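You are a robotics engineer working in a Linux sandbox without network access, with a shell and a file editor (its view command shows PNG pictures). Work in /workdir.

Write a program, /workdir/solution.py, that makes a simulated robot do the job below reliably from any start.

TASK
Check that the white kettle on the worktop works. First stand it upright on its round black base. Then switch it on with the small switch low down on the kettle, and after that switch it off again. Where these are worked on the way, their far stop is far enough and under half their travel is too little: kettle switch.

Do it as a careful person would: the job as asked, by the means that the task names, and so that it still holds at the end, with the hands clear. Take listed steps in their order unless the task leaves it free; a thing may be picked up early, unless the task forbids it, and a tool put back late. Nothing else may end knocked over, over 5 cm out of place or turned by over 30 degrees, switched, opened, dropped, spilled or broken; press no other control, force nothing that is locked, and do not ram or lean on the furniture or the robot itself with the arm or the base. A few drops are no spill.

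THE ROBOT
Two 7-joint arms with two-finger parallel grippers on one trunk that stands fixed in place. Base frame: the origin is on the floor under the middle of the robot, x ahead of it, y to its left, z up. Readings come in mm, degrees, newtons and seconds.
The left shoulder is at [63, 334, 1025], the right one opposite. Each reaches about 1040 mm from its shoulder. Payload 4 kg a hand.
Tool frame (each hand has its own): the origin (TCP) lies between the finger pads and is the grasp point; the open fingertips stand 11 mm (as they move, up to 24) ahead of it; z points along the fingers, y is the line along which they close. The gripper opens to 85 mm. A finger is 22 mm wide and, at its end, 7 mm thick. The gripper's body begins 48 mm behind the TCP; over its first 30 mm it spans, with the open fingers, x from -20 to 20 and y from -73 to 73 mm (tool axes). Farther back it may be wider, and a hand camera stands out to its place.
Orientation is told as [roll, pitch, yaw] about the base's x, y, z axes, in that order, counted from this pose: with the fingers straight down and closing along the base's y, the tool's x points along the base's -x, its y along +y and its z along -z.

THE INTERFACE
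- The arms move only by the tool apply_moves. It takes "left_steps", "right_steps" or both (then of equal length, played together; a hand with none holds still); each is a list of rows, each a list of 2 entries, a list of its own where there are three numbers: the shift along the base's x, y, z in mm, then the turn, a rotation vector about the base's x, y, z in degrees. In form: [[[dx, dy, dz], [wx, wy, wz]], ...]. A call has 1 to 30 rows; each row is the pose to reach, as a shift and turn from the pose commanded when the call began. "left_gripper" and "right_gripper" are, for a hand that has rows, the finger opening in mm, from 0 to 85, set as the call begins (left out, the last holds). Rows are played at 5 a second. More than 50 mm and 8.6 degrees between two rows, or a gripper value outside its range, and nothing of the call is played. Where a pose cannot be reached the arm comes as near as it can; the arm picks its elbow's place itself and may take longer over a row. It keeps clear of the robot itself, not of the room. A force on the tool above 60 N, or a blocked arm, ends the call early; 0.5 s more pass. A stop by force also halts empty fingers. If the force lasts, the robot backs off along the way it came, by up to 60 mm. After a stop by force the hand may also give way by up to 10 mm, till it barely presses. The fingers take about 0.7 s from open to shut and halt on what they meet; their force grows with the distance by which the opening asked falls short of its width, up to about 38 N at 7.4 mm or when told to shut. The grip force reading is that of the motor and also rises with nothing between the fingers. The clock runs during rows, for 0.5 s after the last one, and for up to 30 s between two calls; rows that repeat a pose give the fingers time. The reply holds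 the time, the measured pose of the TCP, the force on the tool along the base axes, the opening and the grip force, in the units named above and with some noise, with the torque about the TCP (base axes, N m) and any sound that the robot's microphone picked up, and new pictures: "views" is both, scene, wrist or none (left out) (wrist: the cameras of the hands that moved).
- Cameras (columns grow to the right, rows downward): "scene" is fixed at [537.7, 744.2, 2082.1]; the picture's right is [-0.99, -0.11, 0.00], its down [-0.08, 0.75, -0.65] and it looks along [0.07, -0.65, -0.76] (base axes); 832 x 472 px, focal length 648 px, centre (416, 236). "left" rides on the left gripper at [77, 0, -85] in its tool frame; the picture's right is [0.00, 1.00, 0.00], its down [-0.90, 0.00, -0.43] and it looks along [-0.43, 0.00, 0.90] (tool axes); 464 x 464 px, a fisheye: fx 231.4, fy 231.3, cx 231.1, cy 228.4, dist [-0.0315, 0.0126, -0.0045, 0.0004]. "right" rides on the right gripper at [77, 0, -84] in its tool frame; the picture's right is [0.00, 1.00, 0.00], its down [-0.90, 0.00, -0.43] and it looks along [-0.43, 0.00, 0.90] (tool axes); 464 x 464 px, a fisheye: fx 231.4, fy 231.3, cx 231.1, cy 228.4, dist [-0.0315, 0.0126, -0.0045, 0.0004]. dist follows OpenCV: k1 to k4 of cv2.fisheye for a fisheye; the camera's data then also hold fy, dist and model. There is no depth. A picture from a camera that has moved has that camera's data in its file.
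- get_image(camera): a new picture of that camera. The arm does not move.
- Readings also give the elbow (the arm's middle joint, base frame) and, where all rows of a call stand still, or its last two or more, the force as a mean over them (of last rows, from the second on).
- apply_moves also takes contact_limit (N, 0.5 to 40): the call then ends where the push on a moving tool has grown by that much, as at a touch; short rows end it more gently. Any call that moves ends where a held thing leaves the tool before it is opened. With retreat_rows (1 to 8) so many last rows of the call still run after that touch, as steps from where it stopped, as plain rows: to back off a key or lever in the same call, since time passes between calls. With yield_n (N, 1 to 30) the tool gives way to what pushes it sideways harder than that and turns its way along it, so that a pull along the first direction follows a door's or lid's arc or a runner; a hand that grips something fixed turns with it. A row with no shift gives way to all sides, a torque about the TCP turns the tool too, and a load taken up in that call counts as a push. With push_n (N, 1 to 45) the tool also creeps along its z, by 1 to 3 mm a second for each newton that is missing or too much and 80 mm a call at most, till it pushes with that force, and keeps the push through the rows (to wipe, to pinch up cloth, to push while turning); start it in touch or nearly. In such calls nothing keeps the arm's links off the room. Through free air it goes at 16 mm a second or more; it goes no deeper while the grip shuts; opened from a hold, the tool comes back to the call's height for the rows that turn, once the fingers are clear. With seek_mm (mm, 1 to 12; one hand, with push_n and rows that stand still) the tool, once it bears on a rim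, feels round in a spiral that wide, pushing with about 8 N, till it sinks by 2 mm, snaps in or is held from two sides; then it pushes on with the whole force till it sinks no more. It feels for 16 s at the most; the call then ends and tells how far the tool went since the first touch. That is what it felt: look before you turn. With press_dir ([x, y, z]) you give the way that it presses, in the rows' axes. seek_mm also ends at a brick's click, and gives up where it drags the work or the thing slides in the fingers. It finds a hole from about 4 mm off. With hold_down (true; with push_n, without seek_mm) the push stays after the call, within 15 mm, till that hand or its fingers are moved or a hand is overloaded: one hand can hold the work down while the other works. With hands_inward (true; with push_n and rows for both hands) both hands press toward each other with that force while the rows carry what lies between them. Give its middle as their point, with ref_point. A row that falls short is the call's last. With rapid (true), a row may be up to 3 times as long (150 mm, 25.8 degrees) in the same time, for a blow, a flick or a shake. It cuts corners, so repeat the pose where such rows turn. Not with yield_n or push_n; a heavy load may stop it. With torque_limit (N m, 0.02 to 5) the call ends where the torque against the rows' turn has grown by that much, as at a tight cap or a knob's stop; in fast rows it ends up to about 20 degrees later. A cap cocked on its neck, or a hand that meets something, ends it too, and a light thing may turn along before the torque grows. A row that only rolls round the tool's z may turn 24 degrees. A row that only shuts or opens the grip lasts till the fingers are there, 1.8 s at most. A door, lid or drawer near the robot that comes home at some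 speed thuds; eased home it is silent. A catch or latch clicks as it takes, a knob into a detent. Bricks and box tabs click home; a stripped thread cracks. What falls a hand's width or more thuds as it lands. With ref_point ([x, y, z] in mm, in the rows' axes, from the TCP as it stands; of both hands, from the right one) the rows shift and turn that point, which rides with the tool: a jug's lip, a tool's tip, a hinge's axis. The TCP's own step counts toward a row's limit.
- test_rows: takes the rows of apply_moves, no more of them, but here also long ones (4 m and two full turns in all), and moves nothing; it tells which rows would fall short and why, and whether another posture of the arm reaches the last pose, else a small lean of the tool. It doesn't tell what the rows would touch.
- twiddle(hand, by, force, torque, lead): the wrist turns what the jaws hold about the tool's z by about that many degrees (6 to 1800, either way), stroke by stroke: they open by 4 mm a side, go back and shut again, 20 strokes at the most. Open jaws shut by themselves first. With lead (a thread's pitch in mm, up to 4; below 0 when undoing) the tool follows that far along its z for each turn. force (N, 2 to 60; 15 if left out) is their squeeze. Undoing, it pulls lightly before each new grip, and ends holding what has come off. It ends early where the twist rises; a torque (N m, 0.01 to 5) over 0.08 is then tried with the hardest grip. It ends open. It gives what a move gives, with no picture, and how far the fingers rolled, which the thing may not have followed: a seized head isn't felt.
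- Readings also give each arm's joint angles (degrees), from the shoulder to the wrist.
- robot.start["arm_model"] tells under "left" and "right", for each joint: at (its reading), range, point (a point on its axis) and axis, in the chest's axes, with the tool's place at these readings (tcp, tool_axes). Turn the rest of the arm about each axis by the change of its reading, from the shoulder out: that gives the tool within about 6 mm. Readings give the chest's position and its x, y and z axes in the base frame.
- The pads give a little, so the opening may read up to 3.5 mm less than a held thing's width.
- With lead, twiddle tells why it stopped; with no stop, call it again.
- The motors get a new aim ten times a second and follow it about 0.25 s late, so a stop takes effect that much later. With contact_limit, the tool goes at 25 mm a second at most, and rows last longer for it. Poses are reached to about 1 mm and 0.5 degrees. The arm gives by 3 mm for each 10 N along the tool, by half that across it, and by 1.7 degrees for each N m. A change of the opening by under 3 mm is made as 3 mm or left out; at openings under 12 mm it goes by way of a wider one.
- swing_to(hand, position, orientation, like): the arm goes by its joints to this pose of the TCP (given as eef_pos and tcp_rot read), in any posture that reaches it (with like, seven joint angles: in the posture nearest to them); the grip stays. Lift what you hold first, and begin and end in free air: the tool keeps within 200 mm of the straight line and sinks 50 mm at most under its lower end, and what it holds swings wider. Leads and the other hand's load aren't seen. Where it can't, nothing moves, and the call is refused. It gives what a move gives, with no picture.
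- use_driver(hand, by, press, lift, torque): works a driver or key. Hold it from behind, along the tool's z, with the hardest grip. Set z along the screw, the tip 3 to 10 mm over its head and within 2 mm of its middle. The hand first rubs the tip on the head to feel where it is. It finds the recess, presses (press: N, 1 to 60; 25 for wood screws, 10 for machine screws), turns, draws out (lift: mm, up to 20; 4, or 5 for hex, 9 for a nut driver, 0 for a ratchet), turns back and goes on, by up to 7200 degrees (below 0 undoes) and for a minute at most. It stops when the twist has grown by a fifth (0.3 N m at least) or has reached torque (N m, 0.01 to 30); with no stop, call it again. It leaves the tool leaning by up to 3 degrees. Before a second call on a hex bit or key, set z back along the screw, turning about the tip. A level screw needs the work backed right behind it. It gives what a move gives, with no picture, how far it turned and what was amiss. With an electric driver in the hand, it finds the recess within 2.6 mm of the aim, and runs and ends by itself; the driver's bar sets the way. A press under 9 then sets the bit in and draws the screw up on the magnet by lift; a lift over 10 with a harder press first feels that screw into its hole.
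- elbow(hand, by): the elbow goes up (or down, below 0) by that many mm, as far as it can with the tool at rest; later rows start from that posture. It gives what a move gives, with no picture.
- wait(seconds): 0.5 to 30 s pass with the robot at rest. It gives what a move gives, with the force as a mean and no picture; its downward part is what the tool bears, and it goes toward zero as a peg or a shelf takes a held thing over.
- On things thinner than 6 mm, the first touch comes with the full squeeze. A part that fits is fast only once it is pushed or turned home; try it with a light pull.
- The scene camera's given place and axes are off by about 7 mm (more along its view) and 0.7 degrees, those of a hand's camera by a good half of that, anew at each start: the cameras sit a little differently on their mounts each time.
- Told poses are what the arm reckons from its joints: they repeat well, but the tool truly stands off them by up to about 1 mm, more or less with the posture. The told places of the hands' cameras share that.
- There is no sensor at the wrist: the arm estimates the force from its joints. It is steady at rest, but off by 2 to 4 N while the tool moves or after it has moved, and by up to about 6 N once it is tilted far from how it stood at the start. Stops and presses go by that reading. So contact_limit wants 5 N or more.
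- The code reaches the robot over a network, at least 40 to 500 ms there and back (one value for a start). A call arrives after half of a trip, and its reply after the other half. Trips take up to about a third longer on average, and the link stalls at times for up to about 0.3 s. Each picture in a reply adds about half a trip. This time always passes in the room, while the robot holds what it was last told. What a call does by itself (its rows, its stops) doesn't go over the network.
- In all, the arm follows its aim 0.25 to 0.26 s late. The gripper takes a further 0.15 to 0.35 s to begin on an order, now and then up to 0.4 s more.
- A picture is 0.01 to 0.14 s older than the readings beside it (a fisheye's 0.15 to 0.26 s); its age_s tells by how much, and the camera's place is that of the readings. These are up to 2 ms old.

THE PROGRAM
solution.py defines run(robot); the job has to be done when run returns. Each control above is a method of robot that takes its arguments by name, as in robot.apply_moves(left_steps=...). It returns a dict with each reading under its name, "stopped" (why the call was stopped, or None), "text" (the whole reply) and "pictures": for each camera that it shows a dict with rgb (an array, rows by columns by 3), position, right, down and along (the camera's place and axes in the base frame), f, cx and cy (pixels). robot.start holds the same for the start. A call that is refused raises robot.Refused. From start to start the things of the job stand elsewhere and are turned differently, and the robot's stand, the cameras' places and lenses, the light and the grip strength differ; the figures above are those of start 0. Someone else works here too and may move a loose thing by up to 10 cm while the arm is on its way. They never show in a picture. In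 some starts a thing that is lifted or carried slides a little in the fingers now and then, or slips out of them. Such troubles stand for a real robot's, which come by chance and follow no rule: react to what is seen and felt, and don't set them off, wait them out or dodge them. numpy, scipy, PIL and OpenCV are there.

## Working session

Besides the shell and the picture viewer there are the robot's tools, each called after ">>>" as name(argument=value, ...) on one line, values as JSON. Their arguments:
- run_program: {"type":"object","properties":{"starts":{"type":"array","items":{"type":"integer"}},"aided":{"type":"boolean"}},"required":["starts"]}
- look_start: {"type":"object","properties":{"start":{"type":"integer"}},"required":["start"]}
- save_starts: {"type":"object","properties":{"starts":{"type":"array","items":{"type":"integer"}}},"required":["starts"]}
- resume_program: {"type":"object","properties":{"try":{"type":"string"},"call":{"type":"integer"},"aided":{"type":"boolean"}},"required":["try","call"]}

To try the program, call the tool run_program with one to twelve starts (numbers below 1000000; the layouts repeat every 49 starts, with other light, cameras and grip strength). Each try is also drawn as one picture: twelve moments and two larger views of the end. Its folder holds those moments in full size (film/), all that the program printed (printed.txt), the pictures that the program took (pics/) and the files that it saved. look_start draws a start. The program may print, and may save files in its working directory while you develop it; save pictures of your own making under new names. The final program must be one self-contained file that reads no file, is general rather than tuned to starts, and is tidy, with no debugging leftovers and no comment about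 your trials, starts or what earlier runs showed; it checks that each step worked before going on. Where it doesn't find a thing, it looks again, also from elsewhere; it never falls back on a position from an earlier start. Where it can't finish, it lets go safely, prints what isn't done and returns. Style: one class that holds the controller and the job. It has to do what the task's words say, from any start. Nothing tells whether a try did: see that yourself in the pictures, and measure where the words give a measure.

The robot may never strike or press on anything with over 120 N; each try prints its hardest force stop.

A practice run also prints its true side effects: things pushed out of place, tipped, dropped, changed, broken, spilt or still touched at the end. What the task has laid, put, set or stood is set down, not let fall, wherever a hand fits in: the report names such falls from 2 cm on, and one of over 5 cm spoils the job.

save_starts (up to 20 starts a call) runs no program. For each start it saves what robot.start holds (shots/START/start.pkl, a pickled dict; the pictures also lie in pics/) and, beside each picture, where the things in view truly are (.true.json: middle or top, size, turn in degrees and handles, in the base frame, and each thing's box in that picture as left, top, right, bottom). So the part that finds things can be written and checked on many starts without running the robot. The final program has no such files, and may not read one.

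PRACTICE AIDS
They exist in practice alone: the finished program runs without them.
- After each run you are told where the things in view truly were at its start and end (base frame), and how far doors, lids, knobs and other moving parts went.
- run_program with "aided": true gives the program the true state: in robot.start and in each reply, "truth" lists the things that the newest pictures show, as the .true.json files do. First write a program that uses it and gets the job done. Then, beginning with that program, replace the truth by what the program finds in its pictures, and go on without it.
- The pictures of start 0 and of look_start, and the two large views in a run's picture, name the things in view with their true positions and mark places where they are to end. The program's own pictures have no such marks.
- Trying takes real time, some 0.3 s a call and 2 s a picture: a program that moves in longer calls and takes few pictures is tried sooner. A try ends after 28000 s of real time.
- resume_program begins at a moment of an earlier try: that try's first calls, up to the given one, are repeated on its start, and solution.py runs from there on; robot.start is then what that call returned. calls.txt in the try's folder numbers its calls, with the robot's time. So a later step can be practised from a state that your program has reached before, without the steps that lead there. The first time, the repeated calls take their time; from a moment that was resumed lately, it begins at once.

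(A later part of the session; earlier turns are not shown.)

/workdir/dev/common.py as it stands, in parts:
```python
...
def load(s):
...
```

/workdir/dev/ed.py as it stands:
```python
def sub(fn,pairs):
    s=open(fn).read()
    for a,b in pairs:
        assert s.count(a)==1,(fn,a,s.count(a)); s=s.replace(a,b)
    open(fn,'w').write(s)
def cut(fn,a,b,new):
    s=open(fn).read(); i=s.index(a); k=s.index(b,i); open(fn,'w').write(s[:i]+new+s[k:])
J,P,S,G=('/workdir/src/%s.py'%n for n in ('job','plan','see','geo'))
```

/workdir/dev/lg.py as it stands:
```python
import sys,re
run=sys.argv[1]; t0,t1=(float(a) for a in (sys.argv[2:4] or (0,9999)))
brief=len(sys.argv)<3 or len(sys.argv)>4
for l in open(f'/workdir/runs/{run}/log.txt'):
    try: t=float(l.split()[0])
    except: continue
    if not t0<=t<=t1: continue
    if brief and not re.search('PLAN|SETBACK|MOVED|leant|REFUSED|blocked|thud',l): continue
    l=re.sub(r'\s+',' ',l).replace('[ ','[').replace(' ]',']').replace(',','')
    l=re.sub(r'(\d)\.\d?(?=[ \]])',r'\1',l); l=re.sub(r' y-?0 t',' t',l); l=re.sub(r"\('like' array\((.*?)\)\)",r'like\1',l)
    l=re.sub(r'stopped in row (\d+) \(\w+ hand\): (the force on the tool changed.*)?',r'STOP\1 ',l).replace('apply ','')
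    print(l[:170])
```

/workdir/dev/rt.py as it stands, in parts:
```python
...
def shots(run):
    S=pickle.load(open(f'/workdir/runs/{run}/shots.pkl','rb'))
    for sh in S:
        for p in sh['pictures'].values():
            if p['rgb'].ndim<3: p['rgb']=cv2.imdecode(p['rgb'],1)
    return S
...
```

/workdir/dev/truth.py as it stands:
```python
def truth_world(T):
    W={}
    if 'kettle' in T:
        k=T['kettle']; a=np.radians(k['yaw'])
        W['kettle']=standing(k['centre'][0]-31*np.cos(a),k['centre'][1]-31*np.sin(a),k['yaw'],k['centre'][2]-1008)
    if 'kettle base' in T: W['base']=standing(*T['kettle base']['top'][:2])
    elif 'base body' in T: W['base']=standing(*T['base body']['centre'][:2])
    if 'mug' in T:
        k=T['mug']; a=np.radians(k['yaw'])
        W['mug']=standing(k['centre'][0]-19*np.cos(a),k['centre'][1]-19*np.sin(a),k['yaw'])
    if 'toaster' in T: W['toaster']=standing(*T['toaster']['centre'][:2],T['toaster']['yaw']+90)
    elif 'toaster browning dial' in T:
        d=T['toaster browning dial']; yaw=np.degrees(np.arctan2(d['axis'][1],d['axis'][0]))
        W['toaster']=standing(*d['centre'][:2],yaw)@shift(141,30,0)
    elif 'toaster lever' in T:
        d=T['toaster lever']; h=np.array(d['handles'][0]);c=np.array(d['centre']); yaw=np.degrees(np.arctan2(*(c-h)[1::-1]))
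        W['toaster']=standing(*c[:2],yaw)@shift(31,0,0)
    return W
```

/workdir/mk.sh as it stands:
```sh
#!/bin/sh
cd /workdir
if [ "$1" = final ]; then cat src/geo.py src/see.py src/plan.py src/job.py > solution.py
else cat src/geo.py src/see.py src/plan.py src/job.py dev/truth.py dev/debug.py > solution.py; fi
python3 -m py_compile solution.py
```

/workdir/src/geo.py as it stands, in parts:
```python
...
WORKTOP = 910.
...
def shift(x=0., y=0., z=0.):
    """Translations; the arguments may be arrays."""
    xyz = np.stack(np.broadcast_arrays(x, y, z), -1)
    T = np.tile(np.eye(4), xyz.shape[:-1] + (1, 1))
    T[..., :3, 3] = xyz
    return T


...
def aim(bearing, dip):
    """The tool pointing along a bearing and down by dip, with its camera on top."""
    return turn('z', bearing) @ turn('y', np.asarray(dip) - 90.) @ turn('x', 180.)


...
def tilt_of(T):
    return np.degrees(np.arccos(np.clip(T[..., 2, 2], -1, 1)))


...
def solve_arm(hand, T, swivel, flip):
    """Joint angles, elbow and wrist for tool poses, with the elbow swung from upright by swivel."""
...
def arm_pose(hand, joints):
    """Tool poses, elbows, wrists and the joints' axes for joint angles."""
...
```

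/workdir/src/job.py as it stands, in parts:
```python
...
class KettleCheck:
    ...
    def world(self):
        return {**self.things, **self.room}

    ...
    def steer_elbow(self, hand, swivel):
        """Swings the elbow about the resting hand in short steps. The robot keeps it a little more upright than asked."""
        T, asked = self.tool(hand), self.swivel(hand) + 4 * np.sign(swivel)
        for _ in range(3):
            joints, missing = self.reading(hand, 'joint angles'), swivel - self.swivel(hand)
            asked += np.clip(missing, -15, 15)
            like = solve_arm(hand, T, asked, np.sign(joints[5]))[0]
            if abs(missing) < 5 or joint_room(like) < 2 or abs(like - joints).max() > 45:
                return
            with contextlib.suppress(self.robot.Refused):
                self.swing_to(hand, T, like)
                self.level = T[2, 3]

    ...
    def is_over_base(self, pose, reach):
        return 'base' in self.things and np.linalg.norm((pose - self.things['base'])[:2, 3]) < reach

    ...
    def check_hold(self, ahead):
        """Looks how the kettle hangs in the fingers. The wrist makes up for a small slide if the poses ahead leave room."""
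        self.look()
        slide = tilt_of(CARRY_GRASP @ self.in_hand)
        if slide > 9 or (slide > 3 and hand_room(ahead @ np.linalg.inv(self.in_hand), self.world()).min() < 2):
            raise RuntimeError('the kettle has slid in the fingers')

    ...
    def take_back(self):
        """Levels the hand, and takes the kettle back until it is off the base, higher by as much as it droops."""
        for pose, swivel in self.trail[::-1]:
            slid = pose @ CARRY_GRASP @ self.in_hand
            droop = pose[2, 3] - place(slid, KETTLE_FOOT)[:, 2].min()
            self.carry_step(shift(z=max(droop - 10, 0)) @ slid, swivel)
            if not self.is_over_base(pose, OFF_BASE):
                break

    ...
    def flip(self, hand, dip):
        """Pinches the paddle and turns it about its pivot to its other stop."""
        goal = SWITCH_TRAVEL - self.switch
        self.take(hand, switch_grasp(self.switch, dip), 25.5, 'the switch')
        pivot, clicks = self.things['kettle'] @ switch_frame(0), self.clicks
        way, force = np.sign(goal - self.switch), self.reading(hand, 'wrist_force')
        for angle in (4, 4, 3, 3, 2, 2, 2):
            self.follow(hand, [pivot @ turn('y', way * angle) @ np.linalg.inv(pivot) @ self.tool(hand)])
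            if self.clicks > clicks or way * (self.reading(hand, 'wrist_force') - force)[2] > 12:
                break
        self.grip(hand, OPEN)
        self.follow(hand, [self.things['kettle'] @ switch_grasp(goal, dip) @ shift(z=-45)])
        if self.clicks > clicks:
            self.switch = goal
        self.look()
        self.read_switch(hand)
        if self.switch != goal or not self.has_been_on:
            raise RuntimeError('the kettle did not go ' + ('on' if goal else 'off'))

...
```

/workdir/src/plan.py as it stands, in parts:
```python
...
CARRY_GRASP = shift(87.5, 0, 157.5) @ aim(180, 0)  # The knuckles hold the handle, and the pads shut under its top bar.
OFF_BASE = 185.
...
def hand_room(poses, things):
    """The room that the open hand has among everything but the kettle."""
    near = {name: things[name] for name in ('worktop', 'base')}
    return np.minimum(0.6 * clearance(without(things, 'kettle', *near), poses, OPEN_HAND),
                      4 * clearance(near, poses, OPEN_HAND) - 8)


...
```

```bash
cd /workdir && cat > /tmp/a.py <<'E'
exec(open('src/geo.py').read())
np.set_printoptions(suppress=True)
q=np.array([-32,33,-12,139,-113,81,175.]);T=arm_pose('right',q)[0]
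for s in range(0,100,10): print(s,solve_arm('right',T,s,1)[0].round(),solve_arm('right',T,s,-1)[0].round()[4:])
E
python3 /tmp/a.py; python3 dev/lg.py 032_start40 88 112; python3 dev/lg.py 032_start48 165 195
```

```text
0 [ -23.   32.   -0.  139. -113.   87.  172.] [ 67. -87.  -8.]
10 [ -36.   34.  -18.  139. -113.   78.  176.] [ 67. -78.  -4.]
20 [ -48.   37.  -34.  139. -115.   69. -179.] [ 65. -69.   1.]
30 [ -57.   42.  -48.  139. -117.   60. -175.] [ 63. -60.   5.]
40 [ -63.   48.  -59.  139. -120.   51. -169.] [ 60. -51.  11.]
50 [ -68.   55.  -68.  139. -126.   43. -161.] [ 54. -43.  19.]
60 [ -70.   62.  -76.  139. -134.   35. -151.] [ 46. -35.  29.]
70 [ -72.   69.  -84.  139. -146.   28. -136.] [ 34. -28.  44.]
80 [ -72.   76.  -90.  139. -165.   24. -116.] [ 15. -24.  64.]
90 [-72.  84. -97. 139. 172.  23. -91.] [ -8. -23.  89.]
 94 l 9 [402 -104 1068] F [0 1 -2] g 50 q [40 46 -49 136 -40 -106 30] s-33 
 94 LOOK7 k q0.91 [516 -173 910] y149 t0 err[0 -1 0 -0] ; b q0.89 [826 -19 910] t0 err[-0 -0 0 0] tt0 0.1s 
 97 l 3 [442 -127 1069] F [0 1 -0] g 50 q [36 45 -46 130 -34 -97 34] s-31 
 99 l 3 [442 -127 1068] F [-0 1 -0] g 23 q [36 45 -47 130 -35 -96 34] s-31 
 100 l 2 [441 -128 1087] F [-0 0 -16] g 23 q [33 41 -50 128 -38 -90 37] s-31 t37 
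 100 LOOK8 k q0.90 [513 -171 929] y148 t1 err[-0 0 -0 -0] ; b q0.89 [827 -20 911] t0 err[0 -1 1 0] tt1 0.1s 
 102 l 3 [473 -141 1097] F [-3 2 -4] g 25 q [32 43 -46 124 -32 -90 37] s-30 t37 
 102 LOOK9 k q0.88 [538 -179 913] y150 t3 err[-5 2 -1 -0] ; b q0.89 [828 -20 910] t0 err[1 -1 0 0] tt3 0.6s 
 105 l 3 [510 -152 1112] F [-2 0 -10] g 24 q [29 43 -45 119 -27 -85 38] s-29 t40 
 105 LOOK10 k q0.85 [561 -184 921] y149 t8 err[-11 6 -3 -0] ; b q0.87 [827 -19 910] t0 err[0 -0 0 0] tt9 0.2s 
 105 SETBACK RuntimeError: the kettle has slid in the fingers 
 107 l 2 [507 -152 1134] F [-1 0 -13] g 24 q [27 38 -48 118 -33 -78 41] s-28 t49 
 108 l 17 [506 -152 1134] F [-0 1 -9] g 24 q [28 38 -47 118 -33 -78 41] s-28 STOP3 
 111 l 13 [483 -139 1116] F [-1 2 -4] g 24 q [30 39 -46 123 -33 -85 38] s-28 STOP11 
 175 l 12 [863 238 989] F [-1 -0 1] g 50 q [-4 51 0 53 -39 46 62] s-0 
 175 LOOK19 k q0.91 [983 142 927] y-158 t0 err[1 0 1 -0] ; b q0.91 [982 140 910] t0 err[0 0 0 0] tt0 0.1s 
 175 SWITCH glow 0.00 [0.73 0.62 0.44] true 0 
 179 l 3 [887 219 956] F [-2 1 1] g 50 q [-2 57 0 48 -39 45 61] s-0 
 181 l 3 [887 219 955] F [-2 0 -0] g 25 q [-2 57 0 47 -39 47 60] s0 
 183 l 1 [887 218 953] F [0 -2 1] g 25 q [-4 56 -2 53 -44 41 68] s-2 
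 184 l 1 [887 218 951] F [-0 -4 0] g 25 q [-7 56 -8 58 -49 35 76] s-7 
 184 l 1 [886 219 950] F [1 -1 3] g 25 q [-10 56 -14 61 -52 31 84] s-12 
 185 l 1 [886 218 948] F [-0 -1 5] g 25 q [-14 57 -20 63 -55 28 91] s-17 
 186 l 1 [886 219 947] F [-0 -1 7] g 25 q [-16 58 -25 65 -58 25 97] s-21 
 187 l 1 [886 219 947] F [-3 -2 7] g 25 q [-18 60 -29 66 -60 23 102] s-25 
 188 l 1 [886 219 946] F [-4 -3 8] g 25 q [-21 61 -33 67 -62 21 107] s-29 
 191 l 3 [888 218 945] F [-2 0 -0] g 50 q [-20 61 -32 67 -62 22 105] s-28 
 192 l 2 [855 242 960] F [-2 -0 -0] g 50 q [-19 54 -24 71 -57 26 95] s-19 
 192 LOOK20 k q0.93 [985 141 927] y-158 t0 err[1 1 1 -0] ; b q0.92 [982 140 910] t0 err[0 0 0 0] tt0 0.1s 
 192 SWITCH glow 0.00 [0.84 0.29 0.11] true 0 
 192 SETBACK RuntimeError: the kettle did not go on 
```

```bash
cd /workdir && cp -r src src_bak5 && cat > /tmp/e.py <<'E'
exec(open('/workdir/dev/ed.py').read())
sub(J,[
("""            like = solve_arm(hand, T, asked, np.sign(joints[5]))[0]
""","""            likes = np.array([solve_arm(hand, T, asked, flip)[0] for flip in (1, -1)])
            like = likes[abs(likes - joints).max(1).argmin()]
"""),
("for angle in (4, 4, 3, 3, 2, 2, 2):","for angle in (4, 4, 3, 3, 2, 2, 2, 2, 2, 2):"),
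("""        slide = tilt_of(CARRY_GRASP @ self.in_hand)
        if slide > 9 or (slide > 3 and hand_room(ahead @ np.linalg.inv(self.in_hand), self.world()).min() < 2):
""","""        grasp, tilt = np.linalg.inv(self.in_hand), tilt_of(CARRY_GRASP @ self.in_hand)
        sunk = (grasp - CARRY_GRASP)[2, 3]
        if sunk > 12 or tilt > 9 or (tilt > 3 and hand_room(ahead @ grasp, self.world()).min() < 2):
"""),
("""        for pose, swivel in self.trail[::-1]:
            slid""","""        if self.things['kettle'][2, 3] < WORKTOP + 5 and not self.is_over_base(self.things['kettle'], OFF_BASE):
            return
        for pose, swivel in self.trail[::-1]:
            slid"""),
])
E
python3 /tmp/e.py && ./mk.sh && python3 - <<'E'
import pickle,glob,numpy as np,re
# distribution of in-hand sinking over past runs
exec(open('/workdir/src/geo.py').read())
CG=shift(87.5,0,157.5)@aim(180,0)
for d in sorted(glob.glob('/workdir/runs/03[12]_*')):
    sh=pickle.load(open(d+'/shots.pkl','rb'))
    print(d[-10:],[int(round((np.linalg.inv(s['in_hand'])-CG)[2,3])) for s in sh if s['holder']])
E
```

```text
31_start15 [0, 0, 0, 0, 0, 1, 0, 0, 0, 0]
31_start18 [0, 1, 0, 0, 0, 0, 0, 0]
31_start34 [0, 0, 1, 1, 1, 1, 1]
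31_start60 [-1, -2, -2, -3, -2, -2, -2, -2, -2, -2]
31_start76 [1, 1, 1, 1, 1, 1, 1, 1, 1, -2]
31_start93 [0, 0, 0, 0, 0, 1, 0, 0]
32_start10 [1, -1, 0, 0, 1, 0]
32_start17 [0, 1, 2, 1, 1, 1]
32_start23 [0, 0, 0, 0, 0, 0, -1]
32_start24 [0, -1, 0, 1, 0, 0, -1]
32_start26 [0, 0, 0, 0, 0, 1]
32_start31 [0, -1, -1, 0, 0, 0, -1, -1, 0, 0]
32_start36 [0, 1, 0, -1, 1, 1]
032_start4 [-1, -2, -1, 0, 0, 0]
32_start40 [0, -2, 21, 0, -1, -1, -1, -1, -1, -1]
32_start45 [0, 0, 1, 1, 2, 0]
32_start46 [0, 0, 0, 0, 0, 0, 1, -1]
32_start48 [0, 0, 0, 0, 0, 1, 0, 1]
```

>>> run_program(starts=[159,160,163,167,169,172,175,176,179,180,185,188], aided=true)

```text
start 159: the program ran to its end; ended at 189 s after 121 calls; force stops 0; side effects: none; picture: runs/033_start159/film.png
truly, at the start (base frame, mm): kettle middle [659.0, -84.0, 1008.0], turned -89.0 degrees; kettle base top [921.0, 45.0, 927.0], turned 113.0 degrees; kettle switch middle [563.0, -111.0, 932.0], turned to -0.0 degrees (shut 0.0, open 14.0); mug middle [585.0, 156.0, 957.0], turned 157.0 degrees; kettle lid middle [659.0, -56.0, 1109.0], turned to -0.0 degrees (shut 0.0, open 82.0); toaster browning dial middle [654.0, -368.0, 948.0], turned to 100.0 degrees (shut 0.0, open 250.0)
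truly, at the end (base frame, mm): kettle middle [890.0, 40.0, 1024.0], turned -170.0 degrees; kettle switch middle [849.0, 131.0, 948.0], turned to 0.0 degrees (shut 0.0, open 14.0); kettle lid middle [917.0, 45.0, 1125.0], turned to -0.0 degrees (shut 0.0, open 82.0); mug middle [585.0, 156.0, 957.0], turned 157.0 degrees; kettle base middle [921.0, 45.0, 921.0], turned -157.0 degrees; kettle base plug middle [1050.0, -115.0, 1080.0], turned -93.0 degrees
truly, parts that move: kettle switch turns from 0 (shut) to 14 (open) degrees: -0 at the start, -0 to 14 on the way, 0 at the end; kettle lid turns from 0 (shut) to 82 (open) degrees: -0 at the start, -0 to -0 on the way, -0 at the end; toaster browning dial turns from 0 (shut) to 250 (open) degrees: 100 at the start, 100 to 100 on the way, 100 at the end; toaster lever slides from 0 (shut) to 76 (open) mm: -0 at the start, -0 to -0 on the way, -0 at the end; toaster cancel button slides from 0 (shut) to 2 (open) mm: -0 at the start, -0 to -0 on the way, -0 at the end; tap lever turns from 0 (shut) to 40 (open) degrees: -0 at the start, -0 to -0 on the way, -0 at the end
The kettle stands on its base and has been switched on and off.

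start 160: the program ran to its end; ended at 234 s after 122 calls; force stops 0; side effects: none; picture: runs/033_start160/film.png
truly, at the start (base frame, mm): kettle middle [591.0, -2.0, 1008.0], turned -66.0 degrees; kettle base top [889.0, 53.0, 927.0], turned 107.0 degrees; kettle switch middle [512.0, -63.0, 932.0], turned to -0.0 degrees (shut 0.0, open 14.0); kettle lid middle [580.0, 24.0, 1109.0], turned to -0.0 degrees (shut 0.0, open 82.0); mug middle [576.0, 229.0, 957.0], turned 165.0 degrees
truly, at the end (base frame, mm): kettle middle [860.0, 47.0, 1024.0], turned -174.0 degrees; kettle switch middle [826.0, 141.0, 948.0], turned to 0.0 degrees (shut 0.0, open 14.0); kettle lid middle [888.0, 50.0, 1125.0], turned to -0.0 degrees (shut 0.0, open 82.0); mug middle [576.0, 229.0, 957.0], turned 165.0 degrees; kettle base plug middle [1074.0, 24.0, 1080.0], turned -85.0 degrees; kettle base middle [889.0, 53.0, 921.0], turned -163.0 degrees; toaster browning dial middle [716.0, -281.0, 948.0], turned to 100.0 degrees (shut 0.0, open 250.0); toaster lever middle [822.0, -240.0, 1036.0], slid to -0.0 (shut 0.0, open 76.0)
truly, parts that move: kettle switch turns from 0 (shut) to 14 (open) degrees: -0 at the start, -0 to 14 on the way, 0 at the end; kettle lid turns from 0 (shut) to 82 (open) degrees: -0 at the start, -0 to -0 on the way, -0 at the end; toaster browning dial turns from 0 (shut) to 250 (open) degrees: 100 at the start, 100 to 100 on the way, 100 at the end; toaster lever slides from 0 (shut) to 76 (open) mm: -0 at the start, -0 to -0 on the way, -0 at the end; toaster cancel button slides from 0 (shut) to 2 (open) mm: -0 at the start, -0 to -0 on the way, -0 at the end; top pantry unit drawer slides from 0 (shut) to 475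 (open) mm: 0 at the start, 0 to 0 on the way, 0 at the end; second pantry unit drawer slides from 0 (shut) to 475 (open) mm: 0 at the start, 0 to 0 on the way, 0 at the end
The kettle stands on its base and has been switched on and off.

start 163: the program ran to its end; ended at 225 s after 118 calls; force stops 0; side effects: none; picture: runs/033_start163/film.png
truly, at the start (base frame, mm): kettle middle [656.0, 2.0, 1008.0], turned -55.0 degrees; kettle base top [851.0, 162.0, 927.0], turned -95.0 degrees; kettle switch middle [590.0, -73.0, 932.0], turned to -0.0 degrees (shut 0.0, open 14.0); mug middle [601.0, 237.0, 957.0], turned 163.0 degrees; kettle lid middle [640.0, 26.0, 1109.0], turned to -0.0 degrees (shut 0.0, open 82.0)
truly, at the end (base frame, mm): kettle middle [821.0, 158.0, 1024.0], turned -173.0 degrees; kettle switch middle [785.0, 251.0, 948.0], turned to 0.0 degrees (shut 0.0, open 14.0); kettle lid middle [849.0, 161.0, 1125.0], turned to -0.0 degrees (shut 0.0, open 82.0); mug middle [601.0, 237.0, 957.0], turned 163.0 degrees; kettle base middle [851.0, 162.0, 921.0], turned -5.0 degrees; toaster browning dial middle [717.0, -278.0, 948.0], turned to 100.0 degrees (shut 0.0, open 250.0); toaster lever middle [825.0, -243.0, 1036.0], slid to -0.0 (shut 0.0, open 76.0)
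truly, parts that move: kettle switch turns from 0 (shut) to 14 (open) degrees: -0 at the start, -0 to 14 on the way, 0 at the end; kettle lid turns from 0 (shut) to 82 (open) degrees: -0 at the start, -0 to -0 on the way, -0 at the end; toaster browning dial turns from 0 (shut) to 250 (open) degrees: 100 at the start, 100 to 100 on the way, 100 at the end; toaster lever slides from 0 (shut) to 76 (open) mm: -0 at the start, -0 to -0 on the way, -0 at the end; top pantry unit drawer slides from 0 (shut) to 475 (open) mm: 0 at the start, 0 to 0 on the way, 0 at the end; toaster cancel button slides from 0 (shut) to 2 (open) mm: -0 at the start, -0 to -0 on the way, -0 at the end; second pantry unit drawer slides from 0 (shut) to 475 (open) mm: 0 at the start, 0 to 0 on the way, 0 at the end
The kettle stands on its base and has been switched on and off.

start 167: the program ran to its end; ended at 202 s after 125 calls; force stops 0; side effects: none; picture: runs/033_start167/film.png
truly, at the start (base frame, mm): kettle middle [583.0, -119.0, 1008.0], turned 14.0 degrees; kettle base top [876.0, 52.0, 927.0], turned -16.0 degrees; kettle switch middle [630.0, -207.0, 932.0], turned to -0.0 degrees (shut 0.0, open 14.0); kettle lid middle [555.0, -125.0, 1109.0], turned to -0.0 degrees (shut 0.0, open 82.0); mug middle [595.0, 223.0, 957.0], turned 164.0 degrees; toaster browning dial middle [725.0, -289.0, 948.0], turned to 100.0 degrees (shut 0.0, open 250.0)
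truly, at the end (base frame, mm): kettle middle [846.0, 58.0, 1024.0], turned 174.0 degrees; kettle switch middle [832.0, 157.0, 948.0], turned to 0.0 degrees (shut 0.0, open 14.0); kettle lid middle [874.0, 55.0, 1125.0], turned to -0.0 degrees (shut 0.0, open 82.0); mug middle [595.0, 223.0, 957.0], turned 164.0 degrees; kettle base cord middle [958.0, 87.0, 955.0]; kettle base middle [876.0, 52.0, 921.0], turned 74.0 degrees; kettle base plug middle [1089.0, 9.0, 1080.0], turned -86.0 degrees; toaster browning dial middle [725.0, -289.0, 948.0], turned to 100.0 degrees (shut 0.0, open 250.0); toaster lever middle [832.0, -251.0, 1036.0], slid to -0.0 (shut 0.0, open 76.0)
truly, parts that move: kettle switch turns from 0 (shut) to 14 (open) degrees: -0 at the start, -0 to 14 on the way, 0 at the end; kettle lid turns from 0 (shut) to 82 (open) degrees: -0 at the start, -0 to -0 on the way, -0 at the end; toaster browning dial turns from 0 (shut) to 250 (open) degrees: 100 at the start, 100 to 100 on the way, 100 at the end; toaster lever slides from 0 (shut) to 76 (open) mm: -0 at the start, -0 to -0 on the way, -0 at the end; top pantry unit drawer slides from 0 (shut) to 475 (open) mm: 0 at the start, 0 to 0 on the way, 0 at the end; toaster cancel button slides from 0 (shut) to 2 (open) mm: -0 at the start, -0 to -0 on the way, -0 at the end; second pantry unit drawer slides from 0 (shut) to 475 (open) mm: 0 at the start, 0 to 0 on the way, 0 at the end
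The kettle stands on its base and has been switched on and off.

start 169: the program ran to its end; ended at 159 s after 97 calls; force stops 0; side effects: none; picture: runs/033_start169/film.png
truly, at the start (base frame, mm): kettle middle [675.0, -12.0, 1008.0], turned 172.0 degrees; kettle base top [928.0, 211.0, 927.0], turned -97.0 degrees; kettle switch middle [665.0, 87.0, 932.0], turned to -0.0 degrees (shut 0.0, open 14.0); mug middle [623.0, 252.0, 957.0], turned 166.0 degrees; kettle lid middle [703.0, -16.0, 1109.0], turned to -0.0 degrees (shut 0.0, open 82.0)
truly, at the end (base frame, mm): kettle middle [896.0, 211.0, 1024.0], turned -177.0 degrees; kettle switch middle [868.0, 306.0, 948.0], turned to 0.0 degrees (shut 0.0, open 14.0); kettle lid middle [924.0, 211.0, 1125.0], turned to -0.0 degrees (shut 0.0, open 82.0); mug middle [623.0, 252.0, 957.0], turned 166.0 degrees; kettle base middle [928.0, 211.0, 921.0], turned -7.0 degrees
truly, parts that move: kettle switch turns from 0 (shut) to 14 (open) degrees: -0 at the start, -0 to 14 on the way, 0 at the end; kettle lid turns from 0 (shut) to 82 (open) degrees: -0 at the start, -0 to -0 on the way, -0 at the end; toaster lever slides from 0 (shut) to 76 (open) mm: -0 at the start, -0 to -0 on the way, -0 at the end; toaster browning dial turns from 0 (shut) to 250 (open) degrees: 100 at the start, 100 to 100 on the way, 100 at the end; top pantry unit drawer slides from 0 (shut) to 475 (open) mm: 0 at the start, 0 to 0 on the way, 0 at the end; toaster cancel button slides from 0 (shut) to 2 (open) mm: -0 at the start, -0 to -0 on the way, -0 at the end; tap lever turns from 0 (shut) to 40 (open) degrees: -0 at the start, -0 to -0 on the way, -0 at the end
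The kettle stands on its base and has been switched on and off.

start 172: the program ran to its end; ended at 212 s after 130 calls; force stops 0; side effects: none; picture: runs/033_start172/film.png
truly, at the start (base frame, mm): kettle middle [676.0, -108.0, 1008.0], turned 2.0 degrees; kettle base top [961.0, 72.0, 927.0], turned -149.0 degrees; kettle switch middle [705.0, -204.0, 932.0], turned to -0.0 degrees (shut 0.0, open 14.0); kettle lid middle [648.0, -109.0, 1109.0], turned to -0.0 degrees (shut 0.0, open 82.0); mug middle [608.0, 178.0, 957.0], turned 161.0 degrees
truly, at the end (base frame, mm): kettle middle [933.0, 70.0, 1024.0], turned -175.0 degrees; kettle switch middle [900.0, 164.0, 948.0], turned to 0.0 degrees (shut 0.0, open 14.0); kettle lid middle [961.0, 72.0, 1125.0], turned to -0.0 degrees (shut 0.0, open 82.0); mug middle [608.0, 178.0, 957.0], turned 161.0 degrees; kettle base cord middle [1082.0, 61.0, 997.0]; kettle base middle [961.0, 72.0, 921.0], turned -59.0 degrees; toaster browning dial middle [707.0, -341.0, 948.0], turned to 100.0 degrees (shut 0.0, open 250.0); kettle base plug middle [1088.0, -65.0, 1080.0], turned -89.0 degrees; toaster lever middle [816.0, -309.0, 1036.0], slid to -0.0 (shut 0.0, open 76.0)
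truly, parts that move: kettle switch turns from 0 (shut) to 14 (open) degrees: -0 at the start, -0 to 14 on the way, 0 at the end; kettle lid turns from 0 (shut) to 82 (open) degrees: -0 at the start, -0 to -0 on the way, -0 at the end; toaster cancel button slides from 0 (shut) to 2 (open) mm: -0 at the start, -0 to -0 on the way, -0 at the end; toaster browning dial turns from 0 (shut) to 250 (open) degrees: 100 at the start, 100 to 100 on the way, 100 at the end; toaster lever slides from 0 (shut) to 76 (open) mm: -0 at the start, -0 to -0 on the way, -0 at the end; top pantry unit drawer slides from 0 (shut) to 475 (open) mm: 0 at the start, 0 to 0 on the way, 0 at the end; tap lever turns from 0 (shut) to 40 (open) degrees: -0 at the start, -0 to -0 on the way, -0 at the end
The kettle stands on its base and has been switched on and off.

start 175: the program ran to its end; ended at 190 s after 117 calls; force stops 0; side effects: none; picture: runs/033_start175/film.png
truly, at the start (base frame, mm): kettle middle [700.0, -6.0, 1008.0], turned -94.0 degrees; kettle base top [925.0, 196.0, 927.0], turned -88.0 degrees; kettle switch middle [602.0, -23.0, 932.0], turned to -0.0 degrees (shut 0.0, open 14.0); mug middle [605.0, 254.0, 957.0], turned 163.0 degrees; kettle lid middle [702.0, 22.0, 1109.0], turned to -0.0 degrees (shut 0.0, open 82.0)
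truly, at the end (base frame, mm): kettle middle [896.0, 182.0, 1024.0], turned -154.0 degrees; kettle switch middle [833.0, 259.0, 948.0], turned to 0.0 degrees (shut 0.0, open 14.0); kettle lid middle [921.0, 193.0, 1125.0], turned to -0.0 degrees (shut 0.0, open 82.0); mug middle [605.0, 254.0, 957.0], turned 163.0 degrees; kettle base middle [925.0, 196.0, 921.0], turned 2.0 degrees
truly, parts that move: kettle switch turns from 0 (shut) to 14 (open) degrees: -0 at the start, -0 to 14 on the way, 0 at the end; kettle lid turns from 0 (shut) to 82 (open) degrees: -0 at the start, -0 to -0 on the way, -0 at the end; toaster browning dial turns from 0 (shut) to 250 (open) degrees: 100 at the start, 100 to 100 on the way, 100 at the end; toaster lever slides from 0 (shut) to 76 (open) mm: -0 at the start, -0 to -0 on the way, -0 at the end; toaster cancel button slides from 0 (shut) to 2 (open) mm: -0 at the start, -0 to -0 on the way, -0 at the end; top pantry unit drawer slides from 0 (shut) to 475 (open) mm: 0 at the start, 0 to 0 on the way, 0 at the end; second pantry unit drawer slides from 0 (shut) to 475 (open) mm: 0 at the start, 0 to 0 on the way, 0 at the end
The kettle stands on its base and has been switched on and off.

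start 176: the program ran to its end; ended at 265 s after 132 calls; force stops 0; side effects: none; picture: runs/033_start176/film.png
truly, at the start (base frame, mm): kettle middle [612.0, -100.0, 1008.0], turned -114.0 degrees; kettle base top [948.0, 151.0, 927.0], turned 29.0 degrees; kettle switch middle [514.0, -83.0, 932.0], turned to -0.0 degrees (shut 0.0, open 14.0); kettle lid middle [624.0, -75.0, 1109.0], turned to -0.0 degrees (shut 0.0, open 82.0); mug middle [649.0, 226.0, 957.0], turned 160.0 degrees
truly, at the end (base frame, mm): kettle middle [917.0, 143.0, 1024.0], turned -164.0 degrees; kettle switch middle [867.0, 229.0, 948.0], turned to 0.0 degrees (shut 0.0, open 14.0); kettle lid middle [944.0, 150.0, 1125.0], turned to -0.0 degrees (shut 0.0, open 82.0); mug middle [649.0, 226.0, 957.0], turned 160.0 degrees; kettle base middle [948.0, 151.0, 921.0], turned 119.0 degrees; kettle base cord middle [979.0, 33.0, 956.0]
truly, parts that move: kettle switch turns from 0 (shut) to 14 (open) degrees: -0 at the start, -0 to 14 on the way, 0 at the end; kettle lid turns from 0 (shut) to 82 (open) degrees: -0 at the start, -0 to -0 on the way, -0 at the end; toaster browning dial turns from 0 (shut) to 250 (open) degrees: 100 at the start, 100 to 100 on the way, 100 at the end; toaster lever slides from 0 (shut) to 76 (open) mm: -0 at the start, -0 to -0 on the way, -0 at the end; toaster cancel button slides from 0 (shut) to 2 (open) mm: -0 at the start, -0 to -0 on the way, -0 at the end; top pantry unit drawer slides from 0 (shut) to 475 (open) mm: 0 at the start, 0 to 0 on the way, 0 at the end; second pantry unit drawer slides from 0 (shut) to 475 (open) mm: 0 at the start, 0 to 0 on the way, 0 at the end
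The kettle stands on its base and has been switched on and off.

start 179: the program ran to its end; ended at 214 s after 118 calls; force stops 0; side effects: none; picture: runs/033_start179/film.png
truly, at the start (base frame, mm): kettle middle [625.0, -8.0, 1008.0], turned 148.0 degrees; kettle base top [960.0, -5.0, 927.0], turned -162.0 degrees; kettle switch middle [656.0, 87.0, 932.0], turned to -0.0 degrees (shut 0.0, open 14.0); kettle lid middle [648.0, -23.0, 1109.0], turned to -0.0 degrees (shut 0.0, open 82.0); mug middle [650.0, 199.0, 957.0], turned 160.0 degrees
truly, at the end (base frame, mm): kettle middle [932.0, -20.0, 1024.0], turned -152.0 degrees; kettle switch middle [866.0, 54.0, 948.0], turned to 0.0 degrees (shut 0.0, open 14.0); kettle lid middle [957.0, -7.0, 1125.0], turned to -0.0 degrees (shut 0.0, open 82.0); mug middle [650.0, 199.0, 957.0], turned 160.0 degrees; kettle base plug middle [1127.0, -50.0, 1080.0], turned -90.0 degrees; kettle base middle [960.0, -5.0, 921.0], turned -72.0 degrees; toaster browning dial middle [742.0, -321.0, 948.0], turned to 100.0 degrees (shut 0.0, open 250.0)
truly, parts that move: kettle switch turns from 0 (shut) to 14 (open) degrees: -0 at the start, -0 to 14 on the way, 0 at the end; kettle lid turns from 0 (shut) to 82 (open) degrees: -0 at the start, -0 to -0 on the way, -0 at the end; toaster browning dial turns from 0 (shut) to 250 (open) degrees: 100 at the start, 100 to 100 on the way, 100 at the end; top pantry unit drawer slides from 0 (shut) to 475 (open) mm: 0 at the start, 0 to 0 on the way, 0 at the end; toaster lever slides from 0 (shut) to 76 (open) mm: -0 at the start, -0 to -0 on the way, -0 at the end; toaster cancel button slides from 0 (shut) to 2 (open) mm: -0 at the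 start, -0 to -0 on the way, -0 at the end; second pantry unit drawer slides from 0 (shut) to 475 (open) mm: 0 at the start, 0 to 0 on the way, 0 at the end
The kettle stands on its base and has been switched on and off.

start 180: the program ran to its end; ended at 216 s after 128 calls; force stops 0; side effects: none; picture: runs/033_start180/film.png
truly, at the start (base frame, mm): kettle middle [612.0, 34.0, 1008.0], turned 98.0 degrees; kettle base top [946.0, 17.0, 927.0], turned 41.0 degrees; kettle switch middle [705.0, 72.0, 932.0], turned to -0.0 degrees (shut 0.0, open 14.0); kettle lid middle [616.0, 6.0, 1109.0], turned to -0.0 degrees (shut 0.0, open 82.0); mug middle [634.0, 232.0, 957.0], turned 166.0 degrees
truly, at the end (base frame, mm): kettle middle [915.0, 12.0, 1024.0], turned -172.0 degrees; kettle switch middle [879.0, 105.0, 948.0], turned to 0.0 degrees (shut 0.0, open 14.0); kettle lid middle [943.0, 15.0, 1125.0], turned to -0.0 degrees (shut 0.0, open 82.0); mug middle [634.0, 232.0, 957.0], turned 166.0 degrees; kettle base plug middle [1135.0, 36.0, 1080.0], turned -84.0 degrees; kettle base middle [946.0, 17.0, 921.0], turned 131.0 degrees; kettle base cord middle [1003.0, -35.0, 953.0]
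truly, parts that move: kettle switch turns from 0 (shut) to 14 (open) degrees: -0 at the start, -0 to 14 on the way, 0 at the end; kettle lid turns from 0 (shut) to 82 (open) degrees: -0 at the start, -0 to -0 on the way, -0 at the end; top pantry unit drawer slides from 0 (shut) to 475 (open) mm: 0 at the start, 0 to 0 on the way, 0 at the end; toaster browning dial turns from 0 (shut) to 250 (open) degrees: 100 at the start, 100 to 100 on the way, 100 at the end; toaster lever slides from 0 (shut) to 76 (open) mm: -0 at the start, -0 to -0 on the way, -0 at the end; toaster cancel button slides from 0 (shut) to 2 (open) mm: -0 at the start, -0 to -0 on the way, -0 at the end; second pantry unit drawer slides from 0 (shut) to 475 (open) mm: 0 at the start, 0 to 0 on the way, 0 at the end
The kettle stands on its base and has been switched on and off.

start 185: the program ran to its end; ended at 256 s after 137 calls; force stops 0; side effects: none; picture: runs/033_start185/film.png
truly, at the start (base frame, mm): kettle middle [574.0, -64.0, 1008.0], turned -81.0 degrees; kettle base top [959.0, 237.0, 927.0], turned 172.0 degrees; kettle switch middle [482.0, -102.0, 932.0], turned to -0.0 degrees (shut 0.0, open 14.0); kettle lid middle [570.0, -36.0, 1109.0], turned to -0.0 degrees (shut 0.0, open 82.0); mug middle [607.0, 245.0, 957.0], turned 165.0 degrees
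truly, at the end (base frame, mm): kettle middle [930.0, 222.0, 1024.0], turned -152.0 degrees; kettle switch middle [863.0, 296.0, 948.0], turned to 0.0 degrees (shut 0.0, open 14.0); kettle lid middle [955.0, 235.0, 1125.0], turned to -0.0 degrees (shut 0.0, open 82.0); mug middle [607.0, 245.0, 957.0], turned 165.0 degrees; kettle base middle [959.0, 237.0, 921.0], turned -98.0 degrees; toaster browning dial middle [740.0, -266.0, 948.0], turned to 100.0 degrees (shut 0.0, open 250.0)
truly, parts that move: kettle switch turns from 0 (shut) to 14 (open) degrees: -0 at the start, -0 to 14 on the way, 0 at the end; kettle lid turns from 0 (shut) to 82 (open) degrees: -0 at the start, -0 to -0 on the way, -0 at the end; toaster browning dial turns from 0 (shut) to 250 (open) degrees: 100 at the start, 100 to 100 on the way, 100 at the end; toaster lever slides from 0 (shut) to 76 (open) mm: -0 at the start, -0 to -0 on the way, -0 at the end; top pantry unit drawer slides from 0 (shut) to 475 (open) mm: 0 at the start, 0 to 0 on the way, 0 at the end; toaster cancel button slides from 0 (shut) to 2 (open) mm: -0 at the start, -0 to -0 on the way, -0 at the end; tap spout turns from 0 (shut) to 60 (open) degrees: 0 at the start, 0 to 0 on the way, 0 at the end; tap lever turns from 0 (shut) to 40 (open) degrees: -0 at the start, -0 to -0 on the way, -0 at the end
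The kettle stands on its base and has been switched on and off.

start 188: the program ran to its end; ended at 251 s after 156 calls; force stops 0; side effects: none; picture: runs/033_start188/film.png
truly, at the start (base frame, mm): kettle middle [626.0, -91.0, 1008.0], turned -4.0 degrees; kettle base top [849.0, 194.0, 927.0], turned -170.0 degrees; kettle switch middle [644.0, -189.0, 932.0], turned to -0.0 degrees (shut 0.0, open 14.0); kettle lid middle [598.0, -88.0, 1109.0], turned to -0.0 degrees (shut 0.0, open 82.0); mug middle [588.0, 207.0, 957.0], turned 162.0 degrees; toaster cancel button middle [697.0, -250.0, 948.0], slid to -0.0 (shut 0.0, open 2.0); toaster browning dial middle [695.0, -310.0, 948.0], turned to 100.0 degrees (shut 0.0, open 250.0)
truly, at the end (base frame, mm): kettle middle [819.0, 189.0, 1024.0], turned -164.0 degrees; kettle switch middle [770.0, 275.0, 948.0], turned to 0.0 degrees (shut 0.0, open 14.0); kettle lid middle [847.0, 196.0, 1125.0], turned to -0.0 degrees (shut 0.0, open 82.0); mug middle [588.0, 207.0, 957.0], turned 162.0 degrees; toaster browning dial middle [695.0, -310.0, 948.0], turned to 100.0 degrees (shut 0.0, open 250.0); toaster cancel button middle [697.0, -250.0, 948.0], slid to -0.0 (shut 0.0, open 2.0); toaster lever middle [803.0, -277.0, 1036.0], slid to -0.0 (shut 0.0, open 76.0); kettle base middle [849.0, 194.0, 921.0], turned -80.0 degrees
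truly, parts that move: kettle switch turns from 0 (shut) to 14 (open) degrees: -0 at the start, -0 to 14 on the way, 0 at the end; kettle lid turns from 0 (shut) to 82 (open) degrees: -0 at the start, -0 to -0 on the way, -0 at the end; toaster cancel button slides from 0 (shut) to 2 (open) mm: -0 at the start, -0 to -0 on the way, -0 at the end; toaster browning dial turns from 0 (shut) to 250 (open) degrees: 100 at the start, 100 to 100 on the way, 100 at the end; toaster lever slides from 0 (shut) to 76 (open) mm: -0 at the start, -0 to -0 on the way, -0 at the end; top pantry unit drawer slides from 0 (shut) to 475 (open) mm: 0 at the start, 0 to 0 on the way, 0 at the end; tap lever turns from 0 (shut) to 40 (open) degrees: -0 at the start, -0 to -0 on the way, -0 at the end
The kettle stands on its base and has been switched on and off.
```

```bash
cd /workdir; python3 dev/sum.py 033; ./mk.sh final; wc solution.py; awk 'length>120' solution.py | wc -l; awk 'length>130' solution.py | wc -l
```

```text
159(12) 12 r turn -80 | 48 l carry | 132 l switch  off1 z1 t0.2 DONE
160(13) 12 r turn -100 | 59 l carry | 164 l switch  off3 z1 t0.2 DONE
163(16) 17 r turn -120 | 67 l carry | 160 l switch  off1 z0 t0.3 DONE
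167(20) 10 r turn 160 | 56 l carry | 144 l switch  off3 z1 t0.2 DONE
169(22) 18 l carry | 96 l switch  off2 z1 t0.2 DONE
172(25) 12 l turn 114 | 59 l carry | 149 l switch  off4 z-1 t0.2 DONE
175(28) 12 r turn -60 | 48 l carry | 132 l switch  off0 z1 t0.3 DONE
176(29) 12 r turn -50 | 66 l carry | 193 l switch  off2 z-1 t0.1 DONE
179(32) 10 r carry | 132 l switch  off0 z0 t0.1 DONE
180(33) 13 l turn 90 | 61 l carry | 153 l switch  off1 z2 t0.3 DONE
185(38) 11 r turn -70 | 57 l carry | 180 l switch  off0 z1 t0.2 DONE
188(41) 10 r turn -96 | 52 r turn -70 | 101 l carry | 191 l switch ref2 off3 z0 t0.2 DONE
 1511  9551 77191 solution.py
27
4
```

```bash
cd /workdir && ./mk.sh && echo ok
```

```text
ok
```

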